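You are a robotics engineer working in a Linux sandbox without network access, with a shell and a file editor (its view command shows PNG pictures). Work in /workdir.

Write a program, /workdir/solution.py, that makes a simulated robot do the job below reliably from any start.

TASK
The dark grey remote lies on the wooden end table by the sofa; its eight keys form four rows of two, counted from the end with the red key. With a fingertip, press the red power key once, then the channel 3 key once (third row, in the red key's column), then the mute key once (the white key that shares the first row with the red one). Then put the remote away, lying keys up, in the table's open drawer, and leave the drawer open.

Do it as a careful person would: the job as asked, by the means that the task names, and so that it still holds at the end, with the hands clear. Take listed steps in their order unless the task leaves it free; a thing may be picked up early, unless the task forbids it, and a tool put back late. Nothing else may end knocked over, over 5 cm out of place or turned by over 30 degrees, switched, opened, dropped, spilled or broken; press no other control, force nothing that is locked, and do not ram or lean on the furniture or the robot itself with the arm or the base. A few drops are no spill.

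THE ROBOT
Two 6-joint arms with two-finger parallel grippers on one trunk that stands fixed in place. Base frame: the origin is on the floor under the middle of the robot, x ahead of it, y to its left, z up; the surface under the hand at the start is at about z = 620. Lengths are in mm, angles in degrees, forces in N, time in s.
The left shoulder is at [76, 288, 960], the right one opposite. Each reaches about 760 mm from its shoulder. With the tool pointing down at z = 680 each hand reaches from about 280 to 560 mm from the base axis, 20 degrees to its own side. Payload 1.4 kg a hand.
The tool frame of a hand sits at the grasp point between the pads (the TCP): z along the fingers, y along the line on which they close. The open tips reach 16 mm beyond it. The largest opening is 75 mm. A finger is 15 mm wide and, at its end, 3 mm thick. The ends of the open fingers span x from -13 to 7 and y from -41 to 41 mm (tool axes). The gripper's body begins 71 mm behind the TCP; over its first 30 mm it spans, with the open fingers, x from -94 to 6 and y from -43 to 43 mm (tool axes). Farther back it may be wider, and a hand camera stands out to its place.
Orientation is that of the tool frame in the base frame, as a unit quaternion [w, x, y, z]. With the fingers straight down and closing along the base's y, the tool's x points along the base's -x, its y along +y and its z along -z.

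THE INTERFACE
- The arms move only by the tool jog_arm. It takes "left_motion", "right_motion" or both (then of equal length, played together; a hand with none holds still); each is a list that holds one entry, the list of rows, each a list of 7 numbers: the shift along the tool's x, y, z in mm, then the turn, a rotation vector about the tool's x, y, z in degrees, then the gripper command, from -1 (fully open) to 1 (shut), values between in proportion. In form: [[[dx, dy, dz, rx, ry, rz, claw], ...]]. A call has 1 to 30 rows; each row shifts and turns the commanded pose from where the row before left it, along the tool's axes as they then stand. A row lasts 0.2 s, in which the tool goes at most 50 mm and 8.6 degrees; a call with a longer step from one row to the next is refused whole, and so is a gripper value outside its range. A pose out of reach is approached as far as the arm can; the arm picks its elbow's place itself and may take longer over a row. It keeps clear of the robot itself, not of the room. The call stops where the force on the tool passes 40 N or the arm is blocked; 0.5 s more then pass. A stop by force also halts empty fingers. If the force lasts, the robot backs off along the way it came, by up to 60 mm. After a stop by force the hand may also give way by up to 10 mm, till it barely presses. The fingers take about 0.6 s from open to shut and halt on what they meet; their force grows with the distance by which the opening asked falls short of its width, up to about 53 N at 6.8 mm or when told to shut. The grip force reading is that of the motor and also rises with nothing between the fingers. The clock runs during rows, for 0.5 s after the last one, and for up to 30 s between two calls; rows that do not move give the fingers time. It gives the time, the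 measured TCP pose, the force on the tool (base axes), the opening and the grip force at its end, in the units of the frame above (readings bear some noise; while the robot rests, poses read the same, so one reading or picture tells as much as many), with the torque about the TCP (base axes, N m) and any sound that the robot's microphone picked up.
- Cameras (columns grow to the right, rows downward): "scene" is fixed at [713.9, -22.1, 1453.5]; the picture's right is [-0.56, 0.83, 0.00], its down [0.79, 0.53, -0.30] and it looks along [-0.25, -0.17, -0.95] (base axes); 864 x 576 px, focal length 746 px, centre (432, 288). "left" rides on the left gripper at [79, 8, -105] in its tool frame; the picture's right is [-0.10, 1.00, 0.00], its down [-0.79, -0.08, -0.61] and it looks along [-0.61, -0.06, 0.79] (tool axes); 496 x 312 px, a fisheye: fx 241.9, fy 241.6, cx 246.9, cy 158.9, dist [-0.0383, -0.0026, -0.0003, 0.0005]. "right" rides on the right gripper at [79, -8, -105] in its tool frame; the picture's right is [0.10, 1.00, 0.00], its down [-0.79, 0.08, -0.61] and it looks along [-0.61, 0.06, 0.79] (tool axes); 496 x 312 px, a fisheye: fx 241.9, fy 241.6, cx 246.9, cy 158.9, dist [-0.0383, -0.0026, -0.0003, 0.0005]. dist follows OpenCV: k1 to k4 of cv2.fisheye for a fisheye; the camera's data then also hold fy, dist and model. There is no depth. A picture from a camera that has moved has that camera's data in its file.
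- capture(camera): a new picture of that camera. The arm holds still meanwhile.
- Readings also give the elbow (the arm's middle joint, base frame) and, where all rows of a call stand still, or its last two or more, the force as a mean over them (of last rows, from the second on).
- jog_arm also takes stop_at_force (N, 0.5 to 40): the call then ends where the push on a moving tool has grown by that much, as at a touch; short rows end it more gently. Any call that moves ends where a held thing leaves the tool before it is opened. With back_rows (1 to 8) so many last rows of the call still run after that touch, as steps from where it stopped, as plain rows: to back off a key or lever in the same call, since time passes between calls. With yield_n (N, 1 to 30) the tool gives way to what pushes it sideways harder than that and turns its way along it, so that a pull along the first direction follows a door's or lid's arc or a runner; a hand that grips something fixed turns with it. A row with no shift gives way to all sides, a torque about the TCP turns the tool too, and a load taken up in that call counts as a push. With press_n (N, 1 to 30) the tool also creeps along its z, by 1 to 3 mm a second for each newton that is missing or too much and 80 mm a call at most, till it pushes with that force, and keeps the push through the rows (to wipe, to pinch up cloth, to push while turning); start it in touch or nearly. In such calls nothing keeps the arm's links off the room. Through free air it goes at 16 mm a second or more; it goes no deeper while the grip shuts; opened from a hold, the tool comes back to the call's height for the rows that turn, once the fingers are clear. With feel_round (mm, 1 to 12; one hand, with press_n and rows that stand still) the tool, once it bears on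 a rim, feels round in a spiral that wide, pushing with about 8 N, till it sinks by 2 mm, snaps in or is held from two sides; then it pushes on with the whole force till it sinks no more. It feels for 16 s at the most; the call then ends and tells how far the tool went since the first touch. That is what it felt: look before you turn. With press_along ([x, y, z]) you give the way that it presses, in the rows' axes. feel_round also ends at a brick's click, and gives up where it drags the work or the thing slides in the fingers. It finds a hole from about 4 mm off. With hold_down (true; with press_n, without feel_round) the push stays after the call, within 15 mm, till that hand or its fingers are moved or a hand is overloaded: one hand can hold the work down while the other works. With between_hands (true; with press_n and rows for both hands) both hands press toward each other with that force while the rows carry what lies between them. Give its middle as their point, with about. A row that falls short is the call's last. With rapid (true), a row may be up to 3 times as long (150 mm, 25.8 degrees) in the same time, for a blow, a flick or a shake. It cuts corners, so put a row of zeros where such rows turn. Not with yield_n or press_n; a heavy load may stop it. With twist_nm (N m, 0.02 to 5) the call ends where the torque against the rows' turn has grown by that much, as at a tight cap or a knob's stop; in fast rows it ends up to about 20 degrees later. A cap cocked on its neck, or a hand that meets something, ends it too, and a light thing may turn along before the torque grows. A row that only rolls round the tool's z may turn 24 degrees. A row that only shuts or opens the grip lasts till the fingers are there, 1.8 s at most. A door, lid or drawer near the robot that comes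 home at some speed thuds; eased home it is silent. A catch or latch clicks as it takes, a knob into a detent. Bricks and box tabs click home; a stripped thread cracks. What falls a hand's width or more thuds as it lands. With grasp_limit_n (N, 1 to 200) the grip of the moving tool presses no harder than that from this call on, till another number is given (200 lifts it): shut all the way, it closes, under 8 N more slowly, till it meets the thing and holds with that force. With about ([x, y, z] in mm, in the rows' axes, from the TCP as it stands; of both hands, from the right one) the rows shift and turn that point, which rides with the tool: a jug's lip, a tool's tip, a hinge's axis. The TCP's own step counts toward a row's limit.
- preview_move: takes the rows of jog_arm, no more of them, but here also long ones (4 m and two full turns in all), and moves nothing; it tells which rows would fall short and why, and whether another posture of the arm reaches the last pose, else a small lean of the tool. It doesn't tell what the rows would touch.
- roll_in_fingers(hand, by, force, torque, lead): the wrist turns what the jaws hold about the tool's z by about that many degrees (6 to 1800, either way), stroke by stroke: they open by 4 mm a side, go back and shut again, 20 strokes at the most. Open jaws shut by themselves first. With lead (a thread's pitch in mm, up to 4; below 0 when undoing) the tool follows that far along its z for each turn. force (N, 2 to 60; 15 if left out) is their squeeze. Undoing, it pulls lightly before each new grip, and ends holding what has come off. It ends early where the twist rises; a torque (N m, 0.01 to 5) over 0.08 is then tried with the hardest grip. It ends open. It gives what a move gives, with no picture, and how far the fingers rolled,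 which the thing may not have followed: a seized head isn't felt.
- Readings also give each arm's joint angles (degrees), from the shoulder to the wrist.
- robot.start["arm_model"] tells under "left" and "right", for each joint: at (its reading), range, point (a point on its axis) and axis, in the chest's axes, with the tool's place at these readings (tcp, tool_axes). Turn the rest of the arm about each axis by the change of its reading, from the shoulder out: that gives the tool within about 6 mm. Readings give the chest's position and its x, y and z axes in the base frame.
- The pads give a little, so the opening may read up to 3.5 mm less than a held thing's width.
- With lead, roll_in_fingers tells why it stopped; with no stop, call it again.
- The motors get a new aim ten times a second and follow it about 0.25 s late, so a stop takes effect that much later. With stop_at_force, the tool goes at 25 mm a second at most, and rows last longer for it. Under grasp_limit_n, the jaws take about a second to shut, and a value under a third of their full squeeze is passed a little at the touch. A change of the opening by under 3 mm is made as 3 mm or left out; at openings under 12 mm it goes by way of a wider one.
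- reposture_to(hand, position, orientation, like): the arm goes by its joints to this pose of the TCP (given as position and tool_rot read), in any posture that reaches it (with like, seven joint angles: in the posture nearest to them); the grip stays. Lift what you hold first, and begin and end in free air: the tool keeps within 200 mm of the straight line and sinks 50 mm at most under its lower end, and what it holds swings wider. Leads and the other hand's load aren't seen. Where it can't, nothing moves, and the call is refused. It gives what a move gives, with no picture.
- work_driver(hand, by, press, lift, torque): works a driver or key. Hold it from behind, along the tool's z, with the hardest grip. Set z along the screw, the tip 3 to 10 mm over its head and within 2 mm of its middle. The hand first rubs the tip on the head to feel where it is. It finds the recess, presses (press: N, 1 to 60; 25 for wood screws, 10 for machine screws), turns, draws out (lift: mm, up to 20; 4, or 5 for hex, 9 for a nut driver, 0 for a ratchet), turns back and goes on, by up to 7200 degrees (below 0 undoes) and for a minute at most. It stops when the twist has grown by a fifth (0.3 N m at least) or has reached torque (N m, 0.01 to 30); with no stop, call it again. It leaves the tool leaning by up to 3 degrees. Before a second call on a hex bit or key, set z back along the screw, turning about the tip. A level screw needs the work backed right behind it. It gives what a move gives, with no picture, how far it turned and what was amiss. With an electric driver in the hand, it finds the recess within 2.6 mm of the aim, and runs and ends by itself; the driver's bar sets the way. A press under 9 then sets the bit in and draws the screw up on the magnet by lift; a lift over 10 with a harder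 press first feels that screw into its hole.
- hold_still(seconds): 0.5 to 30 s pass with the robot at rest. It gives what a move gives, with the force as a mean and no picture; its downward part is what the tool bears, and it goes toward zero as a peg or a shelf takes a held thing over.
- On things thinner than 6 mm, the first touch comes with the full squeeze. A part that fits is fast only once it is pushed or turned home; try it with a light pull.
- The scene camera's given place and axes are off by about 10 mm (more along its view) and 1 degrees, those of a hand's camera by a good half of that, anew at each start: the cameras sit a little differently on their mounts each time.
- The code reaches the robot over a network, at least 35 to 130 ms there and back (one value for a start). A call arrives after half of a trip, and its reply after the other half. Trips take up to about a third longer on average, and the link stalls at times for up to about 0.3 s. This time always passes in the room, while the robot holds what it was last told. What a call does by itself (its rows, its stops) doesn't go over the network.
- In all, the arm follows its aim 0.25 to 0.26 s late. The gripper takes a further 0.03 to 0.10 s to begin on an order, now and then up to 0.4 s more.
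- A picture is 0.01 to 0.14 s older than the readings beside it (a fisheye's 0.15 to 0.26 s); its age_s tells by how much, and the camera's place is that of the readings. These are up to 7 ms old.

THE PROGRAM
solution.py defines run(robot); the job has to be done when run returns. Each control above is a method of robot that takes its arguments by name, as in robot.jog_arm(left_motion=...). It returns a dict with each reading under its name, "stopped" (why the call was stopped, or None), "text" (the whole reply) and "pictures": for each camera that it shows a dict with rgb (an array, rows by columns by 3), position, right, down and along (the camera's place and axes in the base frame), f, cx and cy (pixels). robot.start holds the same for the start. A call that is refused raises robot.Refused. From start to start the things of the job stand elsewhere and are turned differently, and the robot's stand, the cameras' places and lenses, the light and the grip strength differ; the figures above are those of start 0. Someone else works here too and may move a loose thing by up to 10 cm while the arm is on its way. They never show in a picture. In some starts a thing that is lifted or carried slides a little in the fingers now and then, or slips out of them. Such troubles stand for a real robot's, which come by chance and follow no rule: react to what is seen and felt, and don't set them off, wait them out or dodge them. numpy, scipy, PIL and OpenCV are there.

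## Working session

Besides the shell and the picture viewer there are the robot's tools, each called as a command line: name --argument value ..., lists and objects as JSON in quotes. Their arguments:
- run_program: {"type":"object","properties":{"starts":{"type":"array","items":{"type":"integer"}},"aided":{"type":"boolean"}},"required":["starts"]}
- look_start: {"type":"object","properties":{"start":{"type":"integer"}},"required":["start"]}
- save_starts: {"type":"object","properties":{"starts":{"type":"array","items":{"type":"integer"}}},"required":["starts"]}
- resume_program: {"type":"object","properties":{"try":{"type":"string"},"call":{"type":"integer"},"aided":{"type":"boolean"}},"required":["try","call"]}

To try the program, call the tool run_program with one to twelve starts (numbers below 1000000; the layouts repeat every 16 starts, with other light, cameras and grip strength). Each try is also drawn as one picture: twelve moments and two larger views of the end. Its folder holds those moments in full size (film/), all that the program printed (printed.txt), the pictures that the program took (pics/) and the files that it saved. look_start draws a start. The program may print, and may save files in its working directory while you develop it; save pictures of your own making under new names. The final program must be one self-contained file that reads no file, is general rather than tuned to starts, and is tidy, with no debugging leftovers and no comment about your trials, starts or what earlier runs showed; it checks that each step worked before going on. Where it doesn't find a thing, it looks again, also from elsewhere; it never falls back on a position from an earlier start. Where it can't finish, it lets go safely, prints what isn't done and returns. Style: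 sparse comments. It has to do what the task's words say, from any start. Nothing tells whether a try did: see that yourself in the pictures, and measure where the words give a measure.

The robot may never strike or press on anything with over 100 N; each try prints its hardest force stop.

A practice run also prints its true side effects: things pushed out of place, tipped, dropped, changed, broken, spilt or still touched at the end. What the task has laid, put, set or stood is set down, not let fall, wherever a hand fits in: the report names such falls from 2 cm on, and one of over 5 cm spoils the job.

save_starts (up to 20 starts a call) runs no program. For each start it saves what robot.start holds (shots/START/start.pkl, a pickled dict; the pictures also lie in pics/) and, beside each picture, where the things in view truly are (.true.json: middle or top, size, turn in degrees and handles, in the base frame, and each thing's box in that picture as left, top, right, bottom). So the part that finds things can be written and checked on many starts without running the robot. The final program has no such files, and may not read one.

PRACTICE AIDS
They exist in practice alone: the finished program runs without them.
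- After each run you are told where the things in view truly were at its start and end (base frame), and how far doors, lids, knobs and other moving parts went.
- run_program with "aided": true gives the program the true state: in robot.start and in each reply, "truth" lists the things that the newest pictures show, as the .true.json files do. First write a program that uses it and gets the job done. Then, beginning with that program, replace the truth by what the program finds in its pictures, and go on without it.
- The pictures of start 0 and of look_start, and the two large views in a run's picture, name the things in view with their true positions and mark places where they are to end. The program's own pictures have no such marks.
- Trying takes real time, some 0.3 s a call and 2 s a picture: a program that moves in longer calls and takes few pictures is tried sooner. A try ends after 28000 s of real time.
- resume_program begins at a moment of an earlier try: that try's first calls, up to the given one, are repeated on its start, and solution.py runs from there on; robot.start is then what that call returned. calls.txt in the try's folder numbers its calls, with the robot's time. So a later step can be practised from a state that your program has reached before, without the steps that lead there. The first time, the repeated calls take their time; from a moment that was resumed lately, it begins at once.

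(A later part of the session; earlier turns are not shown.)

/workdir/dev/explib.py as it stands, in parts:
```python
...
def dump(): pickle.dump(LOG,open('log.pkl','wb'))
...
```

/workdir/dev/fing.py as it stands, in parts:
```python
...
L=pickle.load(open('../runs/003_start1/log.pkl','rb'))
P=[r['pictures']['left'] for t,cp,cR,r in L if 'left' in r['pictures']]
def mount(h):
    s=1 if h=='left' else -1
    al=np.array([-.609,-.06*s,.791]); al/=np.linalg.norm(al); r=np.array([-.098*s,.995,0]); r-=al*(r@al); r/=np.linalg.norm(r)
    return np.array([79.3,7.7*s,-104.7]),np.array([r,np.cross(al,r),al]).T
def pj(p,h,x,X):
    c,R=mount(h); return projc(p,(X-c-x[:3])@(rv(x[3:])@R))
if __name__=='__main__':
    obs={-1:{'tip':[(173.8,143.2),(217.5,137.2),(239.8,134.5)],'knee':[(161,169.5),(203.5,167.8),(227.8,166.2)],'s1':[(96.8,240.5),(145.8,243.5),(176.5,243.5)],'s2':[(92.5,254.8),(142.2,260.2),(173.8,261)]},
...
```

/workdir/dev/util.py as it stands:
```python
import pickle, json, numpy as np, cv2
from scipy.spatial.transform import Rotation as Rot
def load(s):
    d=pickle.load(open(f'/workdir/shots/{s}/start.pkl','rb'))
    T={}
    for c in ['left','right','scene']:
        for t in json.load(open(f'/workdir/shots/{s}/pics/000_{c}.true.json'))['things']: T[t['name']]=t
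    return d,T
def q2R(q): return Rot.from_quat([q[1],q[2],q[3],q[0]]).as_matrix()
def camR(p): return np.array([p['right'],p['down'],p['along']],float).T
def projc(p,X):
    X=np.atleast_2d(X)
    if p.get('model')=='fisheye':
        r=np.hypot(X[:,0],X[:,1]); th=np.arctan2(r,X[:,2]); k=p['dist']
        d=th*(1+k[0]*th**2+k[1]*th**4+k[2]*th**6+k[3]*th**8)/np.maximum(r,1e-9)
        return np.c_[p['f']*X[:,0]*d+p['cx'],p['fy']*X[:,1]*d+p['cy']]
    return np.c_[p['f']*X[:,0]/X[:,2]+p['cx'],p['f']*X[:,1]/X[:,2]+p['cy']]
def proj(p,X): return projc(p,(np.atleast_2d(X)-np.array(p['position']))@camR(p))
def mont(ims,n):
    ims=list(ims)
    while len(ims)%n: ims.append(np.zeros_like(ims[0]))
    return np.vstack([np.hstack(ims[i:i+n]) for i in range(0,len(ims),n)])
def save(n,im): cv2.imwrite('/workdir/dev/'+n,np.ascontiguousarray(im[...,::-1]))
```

```bash
cd /workdir/dev; cat > fing2.py <<'EOF'
from fing import *
import scipy.sparse as sp
sets=[]
for run,s in (('004_start9',9),('004_start15',15),('004_start8',8)):
    L=pickle.load(open(f'../runs/{run}/log.pkl','rb')); d,T=load(s)
    for h in ('left','right'):
        S=[(d['pictures'][h],75.)]
        for t,cp,cR,r in L:
            if t=='grip': w=r[h+'_width']
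            if t=='capfing' and h in r['pictures']: S.append((r['pictures'][h],w))
        sets.append((h,S))
sets.append(('left',[(P[0],75),(P[1],49),(P[2],22.9),(P[3],0)]))
for s in range(36):
    if s in(1,8,9,15): continue
    d,T=load(s)
    for h in ('left','right'): sets.append((h,[(d['pictures'][h],75.)]))
# vertices for the +y finger: tip, knee, s1, s2 | inner rear: a, b
V0=np.array([[7,1.8,14],[7,7.5,-10],[7,23,-57],[7,23.5,-68],[-4,0,14],[-40,0,-30]],float)
def edges(V,w):
    out=[];tan=[]
    for s in(-1,1):
        W=V*[1,s,1]+[0,s*w/2,0]
        segs=[(0,1,6),(1,2,12),(2,3,3)]+([(4,5,10)] if w>15 else [])
        for a,b,n in segs:
            t=(np.arange(n)[:,None]+.5)/n; t=.08+.84*t
            out.append(W[a]+t*(W[b]-W[a])); tan.append(np.tile((W[b]-W[a])/np.linalg.norm(W[b]-W[a]),(n,1)))
    return np.vstack(out),np.vstack(tan)
def feat(p):
    if 'F' not in p:
        f=np.log(cv2.GaussianBlur(p['rgb'].astype(np.float32),(0,0),.7)+12); p['F']=f
    return p['F']
def samp(F,u):
    u=np.asarray(u,np.float32); sh=u.shape[:-1]; u=u.reshape(-1,2); n=len(u); m=-n%1024
    u=np.vstack([u,np.zeros((m,2),np.float32)]).reshape(-1,1024,2)
    return cv2.remap(F,u,None,cv2.INTER_LINEAR).reshape(-1,*F.shape[2:])[:n].reshape(sh+F.shape[2:])
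def un(p,h,x,V,w):
    X,T=edges(V,w); u=pj(p,h,x,X); t=pj(p,h,x,X+T*.1)-u; t/=np.linalg.norm(t,axis=1)[:,None]
    return u,np.c_[-t[:,1],t[:,0]]
def coarse(h,S,V):
    g=np.stack(np.meshgrid(*[np.arange(-16,16.1,1.)]*3),-1).reshape(-1,3); sc=0
    c,R=mount(h)
    for p,w in S:
        u,n=un(p,h,np.zeros(6),V,w); X,_=edges(V,w)
        U=projc(p,((X[None]-c-g[:,None])@R).reshape(-1,3)).reshape(len(g),-1,2)
        F=feat(p); sc=sc+np.minimum(np.linalg.norm(samp(F,U+2*n)-samp(F,U-2*n),axis=-1),.5).mean(1)
    return np.r_[g[np.argmax(sc)],0,0,0]
def measure(h,S,x,V,rad):
    M=[]
    for p,w in S:
        u,n=un(p,h,x,V,w); o=np.arange(-rad,rad+.1,.25); U=u[:,None]+o[None,:,None]*n[:,None]; F=cv2.GaussianBlur(p['rgb'].astype(np.float32),(0,0),.7)
        G=np.linalg.norm(samp(F,U+.75*n[:,None])-samp(F,U-.75*n[:,None]),axis=-1); i=G.argmax(1)
        ok=(i>0)&(i<len(o)-1)&(G.max(1)>8)
        M.append((u+o[i][:,None]*n,n,ok))
    return M
def res(h,S,x,V,M):
    return np.concatenate([((pj(p,h,x,edges(V,w)[0])-u)*n).sum(1)*ok for (p,w),(u,n,ok) in zip(S,M)]+[x[:3]/12,x[3:]/3])
if __name__=='__main__':
    V=V0.copy(); XS=[coarse(h,S,V) for h,S in sets]
    for it,rad in enumerate((6,5,4,3,3,3)):
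        Ms=[measure(h,S,x,V,rad) for (h,S),x in zip(sets,XS)]
        def f(z):
            Vn=z[:18].reshape(6,3)
            return np.concatenate([res(h,S,z[18+6*i:24+6*i],Vn,M) for i,((h,S),M) in enumerate(zip(sets,Ms))]+[(Vn-V0).ravel()/20])
        z=np.r_[V.ravel(),np.ravel(XS)]; lens=[len(res(h,S,x,V,M)) for (h,S),x,M in zip(sets,XS,Ms)]
        J=sp.lil_matrix((sum(lens)+18,len(z))); J[:,:18]=1; o=0
        for i,l in enumerate(lens): J[o:o+l,18+6*i:24+6*i]=1; o+=l
        r=least_squares(f,z,jac_sparsity=J,loss='soft_l1',f_scale=.5,max_nfev=25,x_scale='jac'); V=r.x[:18].reshape(6,3); XS=list(r.x[18:].reshape(-1,6))
        print(it,np.median(abs(r.fun)),np.mean(abs(r.fun)>1.5))
    print(V); print(np.array(XS[:7])); print(np.mean(XS,0),np.std(XS,0))
    pickle.dump((V,XS),open('fing.pkl','wb'))
    ims=[]
    for (h,S),x in list(zip(sets,XS))[:4]:
        for p,w in (S[0],S[2],S[3]):
            im=cv2.resize(p['rgb'],None,fx=2,fy=2,interpolation=cv2.INTER_CUBIC)
            for u in un(p,h,x,V,w)[0]: cv2.circle(im,(int(u[0]*2+1),int(u[1]*2+1)),1,(255,0,0),-1)
            ims.append(im[220:560,200:780])
    save('h.jpg',mont(ims,3))
EOF
time python3 fing2.py
```

```text
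0 0.25647993343474584 0.07040612516644475
1 0.25485717354797865 0.0952063914780293
2 0.14795833144925008 0.03678428761651132
3 0.1491975606515925 0.026131824234354194
4 0.18120876787100304 0.025466045272969372
5 0.1437837345483246 0.03478695073235686
[[   9.3    9.4  -25.6]
 [   8.6    6.3  -12.9]
 [   8.8   27.5  -65.6]
 [  24.    50.3 -132.5]
 [ -37.2    1.2  -23. ]
 [ -79.1    4.   -68.5]]
[[ 5.6 -1.6  2.3  0.3 -0.1 -0.1]
 [ 3.  -0.5 -0.8 -0.  -0.4 -0.4]
 [-3.3 -2.5  5.4 -0.4  0.1  0.6]
 [-7.5 -1.   5.7 -0.3  0.1 -0.3]
 [-1.3 -0.7 -1.8 -0.3 -0.2 -0.7]
 [10.1 -0.8 -3.1  0.1  0.5  0.1]
 [-1.7  0.1  6.3 -1.1 -0.2 -0.1]]
[ 0.1 -0.8  0.5 -0.1  0.  -0.1] [5.3 2.9 5.9 0.5 0.4 0.5]
real	1m30.714s
user	1m24.639s
sys	0m3.227s
```

View /workdir/dev/h.jpg

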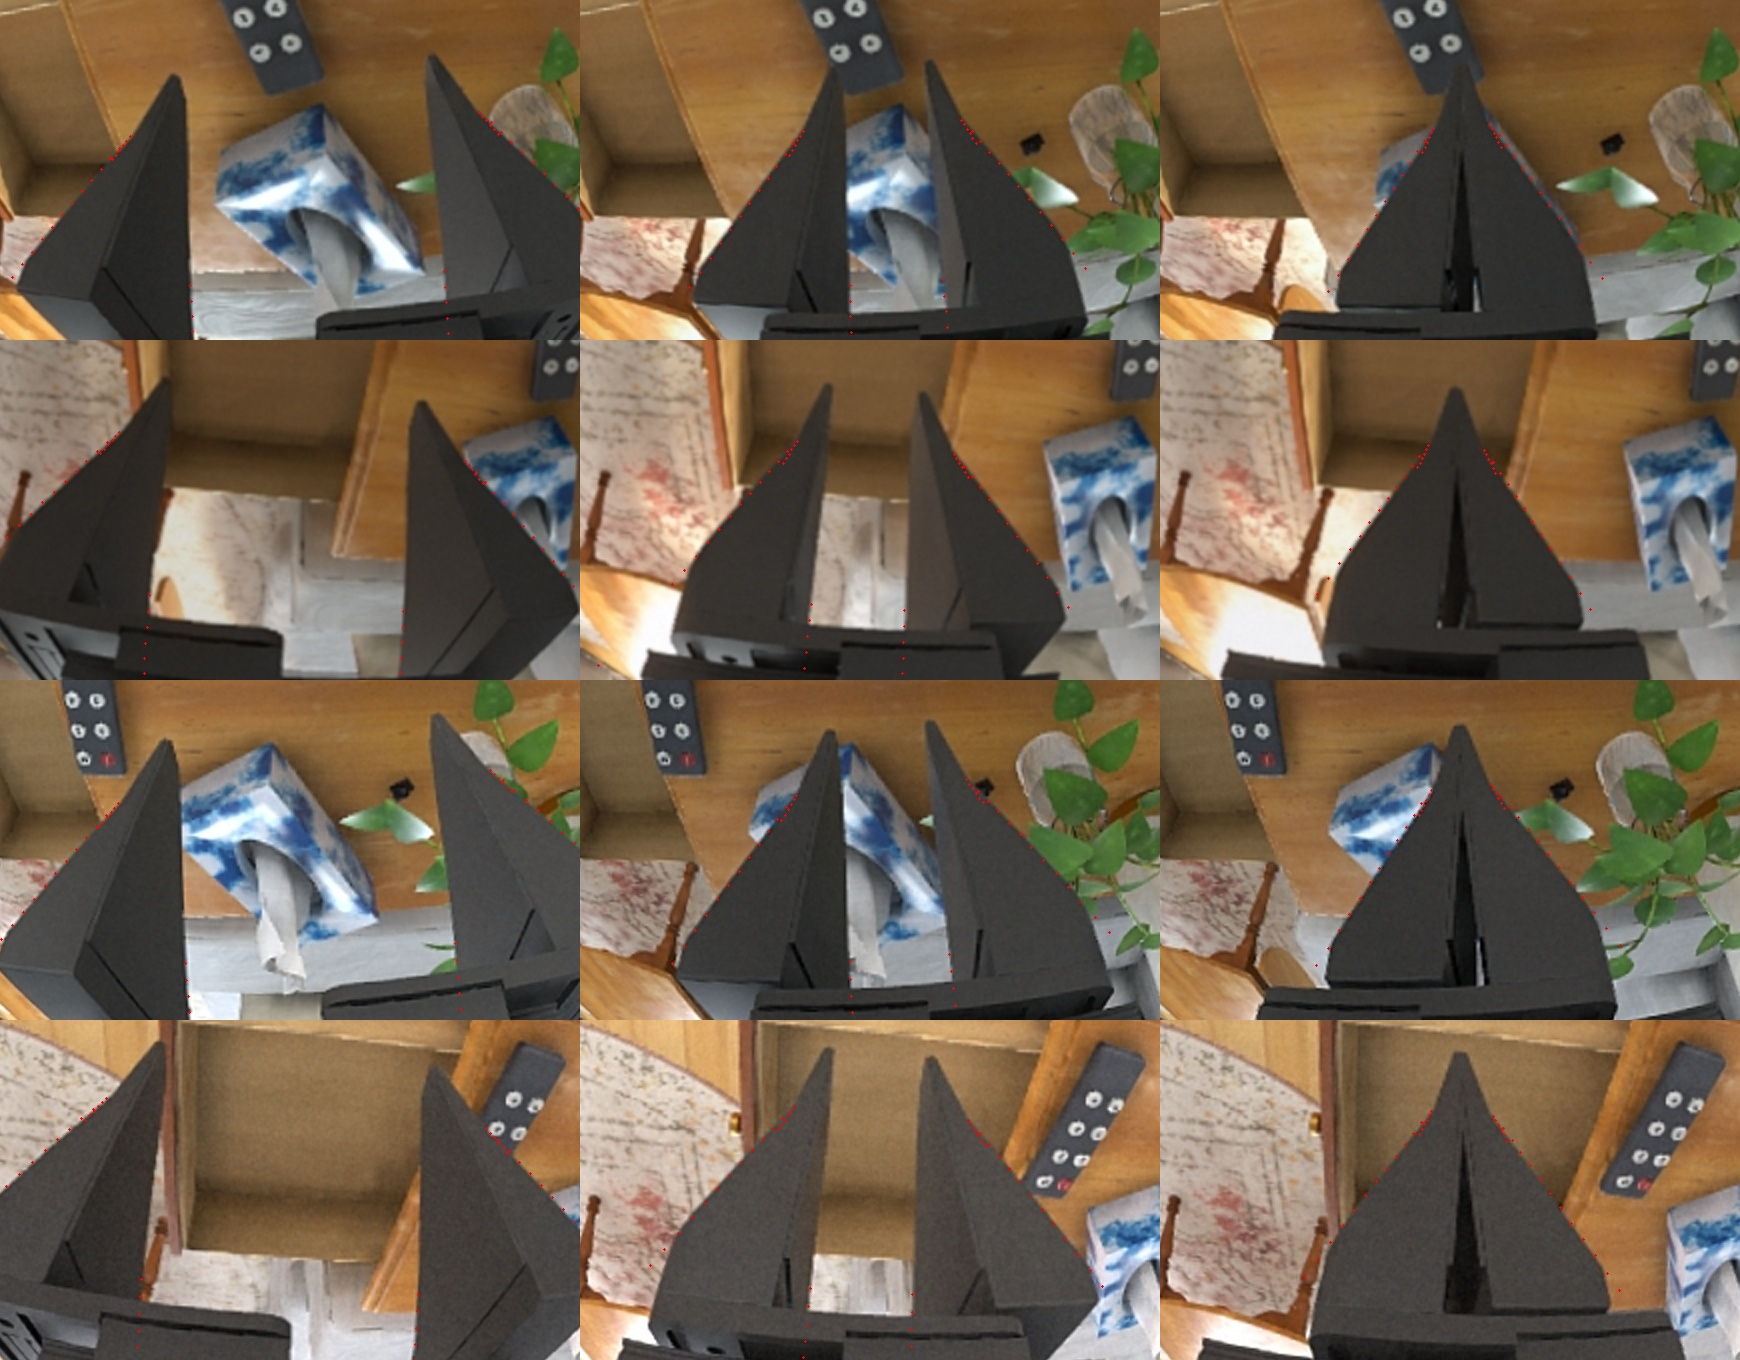

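```bash
cd /workdir/dev; cat > fing3.py <<'EOF'
import fing2
from fing2 import *
V0=np.array([[7,2.6,12],[8.5,6.0,-11],[8.7,23,-54],[8.7,24,-68],[-6,0,11],[-33,1,-20],[6,.5,15.5],[6,1.6,15.5]],float)
SG=np.array([[5,5,.01]]*6+[[5,.01,.01]]*2).ravel()
def edges(V,w):
    out=[];tan=[]
    for s in(-1,1):
        W=V*[1,s,1]+[0,s*w/2,0]
        segs=[(0,1,8),(1,2,12),(2,3,3),(6,7,3)]+([(4,5,10)] if w>15 else [])
        for a,b,n in segs:
            t=(np.arange(n)[:,None]+.5)/n; t=.05+.9*t
            out.append(W[a]+t*(W[b]-W[a])); tan.append(np.tile((W[b]-W[a])/np.linalg.norm(W[b]-W[a]),(n,1)))
    return np.vstack(out),np.vstack(tan)
fing2.edges=edges
V=V0.copy(); XS=pickle.load(open('fing.pkl','rb'))[1]; N=V0.size
for it,rad in enumerate((5,4,3,3)):
    Ms=[measure(h,S,x,V,rad) for (h,S),x in zip(sets,XS)]
    def f(z):
        Vn=z[:N].reshape(-1,3)
        return np.concatenate([res(h,S,z[N+6*i:N+6+6*i],Vn,M) for i,((h,S),M) in enumerate(zip(sets,Ms))]+[(Vn-V0).ravel()/SG])
    z=np.r_[V.ravel(),np.ravel(XS)]; lens=[len(res(h,S,x,V,M)) for (h,S),x,M in zip(sets,XS,Ms)]
    J=sp.lil_matrix((sum(lens)+N,len(z))); J[:,:N]=1; o=0
    for i,l in enumerate(lens): J[o:o+l,N+6*i:N+6+6*i]=1; o+=l
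    r=least_squares(f,z,jac_sparsity=J,loss='soft_l1',f_scale=.5,max_nfev=15,x_scale='jac'); V=r.x[:N].reshape(-1,3); XS=list(r.x[N:].reshape(-1,6))
    print(it,np.median(abs(r.fun)),np.mean(abs(r.fun)>1.5))
np.set_printoptions(precision=2)
print(V); print(np.array(XS[:7])); print(np.mean(XS,0),np.std(XS,0),np.abs(XS).max(0))
pickle.dump((V,XS),open('fing3.pkl','wb'))
ims=[]
for (h,S),x in list(zip(sets,XS))[2:4]:
    for p,w in (S[0],S[2],S[3]):
        im=cv2.resize(p['rgb'],None,fx=2,fy=2,interpolation=cv2.INTER_CUBIC)
        for u in un(p,h,x,V,w)[0]: cv2.circle(im,(int(u[0]*2+1),int(u[1]*2+1)),1,(255,0,0),-1)
        ims.append(im[220:560,200:780])
save('h.jpg',mont(ims,3))
EOF
time python3 fing3.py
```

```text
0 0.21802298444781917 0.06186905105278338
1 0.21708097444795 0.048312662244015
2 0.22651006329556722 0.037929045284107295
3 0.23010987873480762 0.0372079607730026
[[  8.28   2.3   12.  ]
 [  7.51   6.85 -11.  ]
 [  8.83  23.09 -54.  ]
 [  7.32  22.71 -68.  ]
 [ -7.69  -0.56  11.  ]
 [-35.38   0.92 -20.  ]
 [  7.04   0.5   15.5 ]
 [  7.36   1.6   15.5 ]]
[[ 5.1  -1.51  2.58  0.32  0.29 -0.15]
 [ 2.83 -0.97  0.09 -0.17 -0.39 -0.48]
 [-3.5  -2.16  5.84 -0.36  0.29  0.61]
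 [-7.61 -1.    6.09 -0.37  0.19 -0.16]
 [-1.47 -0.55 -1.24 -0.25 -0.11 -0.66]
 [ 9.24 -1.74 -2.11 -0.41  0.88 -0.05]
 [-1.62  0.61  6.91 -1.05 -0.15  0.11]]
[ 0.14 -0.87  0.56 -0.17  0.03 -0.08] [5.25 3.54 5.78 0.47 0.33 0.46] [14.01  9.79 13.69  1.25  0.88  1.47]
real	0m31.487s
user	0m30.050s
sys	0m0.177s
```

View /workdir/dev/h.jpg

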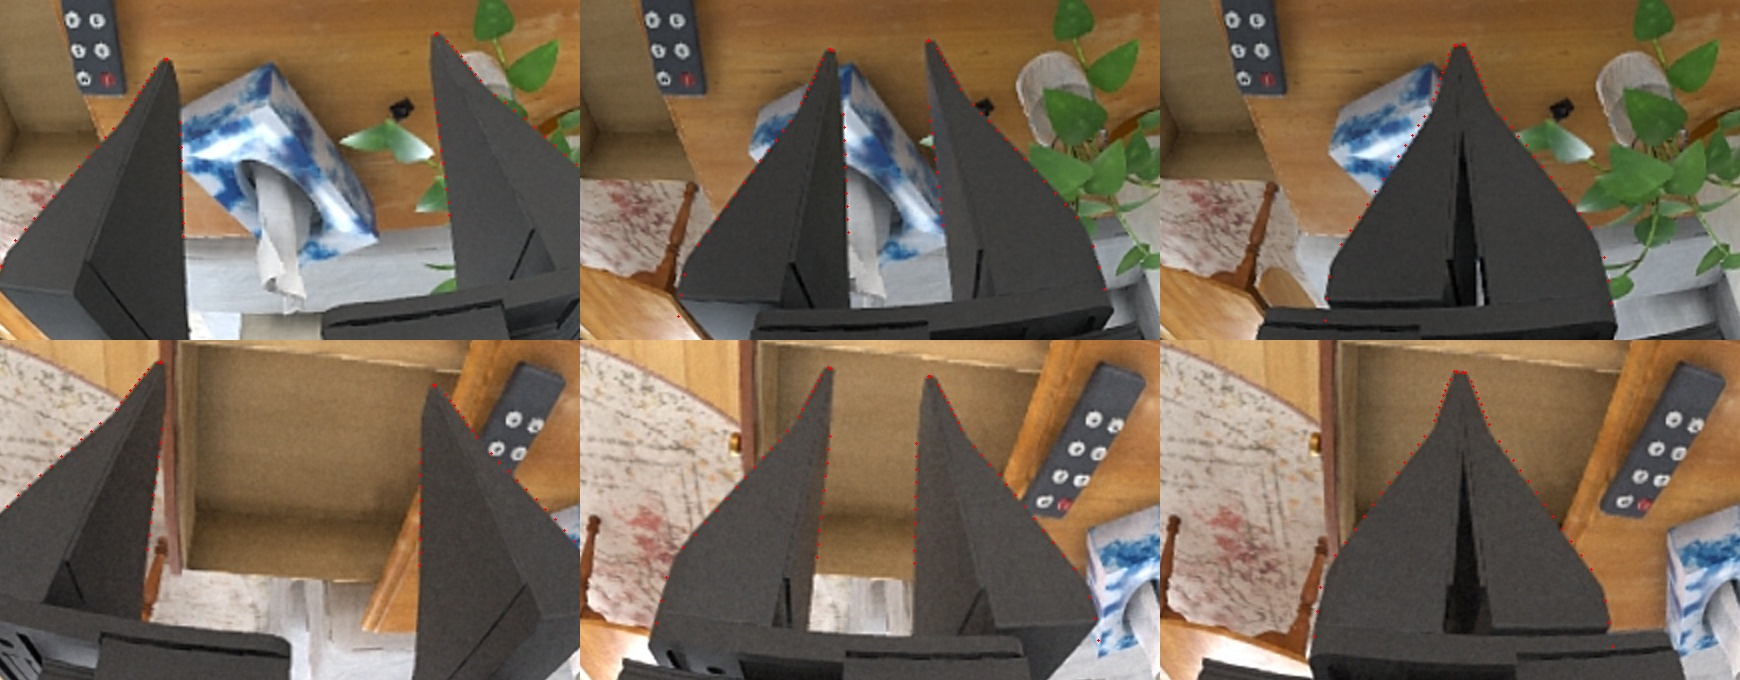

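```bash
cd /workdir/dev; cat > p1.py <<'EOF'
"""Press power, channel 3 and mute on the remote, then lay it in the end table's open drawer."""
import itertools

import cv2
import numpy as np
from scipy.optimize import least_squares
from scipy.spatial.transform import Rotation

# Lengths in mm, angles in degrees, poses as 4x4 matrices.
TABLE_Z = 620.0
UP = np.array([0.0, 0.0, 1.0])

# Remote frame: origin under its middle, y toward the red key, z up.
REMOTE_HALF = np.array([28.0, 90.0])
REMOTE_HEIGHT = 18.0
KEY_TOP = 22.0
KEYS = np.array([[x, y, KEY_TOP] for y in (62, 28, -6, -40) for x in (-13, 13)])
POWER, MUTE, CHANNEL_3 = 0, 1, 4


def unit(v):
    return v / np.linalg.norm(v, axis=-1, keepdims=True)


def frame(position=(0, 0, 0), rotation=None):
    pose = np.eye(4)
    pose[:3, 3] = position
    if rotation is not None:
        pose[:3, :3] = rotation
    return pose


def shift(x=0.0, y=0.0, z=0.0):
    return frame((x, y, z))


def turn(x=0.0, y=0.0, z=0.0):
    return frame(rotation=cv2.Rodrigues(np.radians([x, y, z]))[0])


def from_vector(v):
    return shift(*v[:3]) @ turn(*v[3:])


def to_vector(pose):
    return np.r_[pose[:3, 3], Rotation.from_matrix(pose[:3, :3]).as_rotvec(degrees=True)]


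def inv(pose):
    return np.linalg.inv(pose)


def apply(pose, points):
    return np.asarray(points) @ pose[:3, :3].T + pose[:3, 3]


def heading(v):
    return np.degrees(np.arctan2(v[1], v[0]))


def slope(pose):
    return np.degrees(np.arccos(np.clip(pose[2, 2], -1, 1)))


def flat(pose):
    return frame(pose[:3, 3]) @ turn(z=heading(pose[:3, 1]) - 90)


def gap(a, b):
    v = to_vector(inv(a) @ b)
    return np.linalg.norm(v[:3]), np.linalg.norm(v[3:])


def grid(*axes):
    return np.stack(np.meshgrid(*axes, indexing="ij"), -1).reshape(-1, len(axes))


def lookup(image, uv):
    flat_uv = np.asarray(uv, np.float32).reshape(-1, 2)
    padded = np.pad(flat_uv, ((0, -len(flat_uv) % 2048), (0, 0))).reshape(-1, 2048, 2)
    values = cv2.remap(image, padded, None, cv2.INTER_LINEAR)
    return values.reshape(-1, *image.shape[2:])[:len(flat_uv)].reshape(uv.shape[:-1] + image.shape[2:])


class View:
    """A picture with its lens, its camera's pose and a mask of the usable pixels."""

    def __init__(self, picture, pose=None):
        self.rgb = np.asarray(picture["rgb"], np.float32)
        self.focal = np.array([picture["f"], picture.get("fy", picture["f"])])
        self.centre = np.array([picture["cx"], picture["cy"]])
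        self.dist = picture["dist"] if picture.get("model") == "fisheye" else None
        axes = np.array([picture["right"], picture["down"], picture["along"]]).T
        self.pose = frame(picture["position"], axes) if pose is None else pose
        self.usable = np.ones(self.rgb.shape[:2], np.float32)

    def pixels(self, local):
        xy, z = local[..., :2], local[..., 2:]
        if self.dist is None:
            return xy / np.maximum(z, 1e-3) * self.focal + self.centre
        r = np.maximum(np.linalg.norm(xy, axis=-1, keepdims=True), 1e-9)
        angle = np.arctan2(r, z)
        bent = angle * np.polyval(np.r_[self.dist[::-1], 1], angle ** 2)
        return xy / r * bent * self.focal + self.centre

    def project(self, points):
        return self.pixels(apply(inv(self.pose), points))

    def sample(self, points):
        uv = self.project(points)
        return lookup(self.rgb, uv), lookup(self.usable, uv) > 0.99

    def plan_view(self, plane, half, step=1.0):
        """The picture as it falls on a plane, indexed [x, y] over -half..half."""
        axis = np.arange(-half, half + step / 2, step)
        points = apply(plane, grid(axis, axis, [0.0])).reshape(len(axis), len(axis), 3)
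        return self.sample(points)

    def aim_point(self, z):
        position, along = self.pose[:3, 3], self.pose[:3, 2]
        return position + along * (z - position[2]) / along[2]
EOF
cat > t_dr.py <<'EOF'
from p1 import *
from util import load,save,mont,pickle
def dframe(T):
    t=T['inside of the end table drawer']; return frame(t['top'])@turn(z=t['yaw']-90)
ims=[]
for s in (0,2,12):
    d,T=load(s); v=View(d['pictures']['scene']); D=dframe(T)
    for z in (570,620):
        im,_=v.plan_view(D@shift(50,0,z-466),280); im=im.astype(np.uint8).copy()
        for k in range(-250,260,50):
            cv2.line(im,(k+280,0),(k+280,560),(0,0,255) if k else (255,0,0),1) if k in(-150,150,0) else None
            cv2.line(im,(0,k+280),(560,k+280),(0,0,255),1) if k in(-100,150) else None
        cv2.putText(im,f'{s} z{z}',(5,20),0,.7,(255,0,0),2); ims.append(im)
save('h.jpg',mont(ims[::2]+ims[1::2],3))
EOF
python3 t_dr.py
```

```text
(no output)
```

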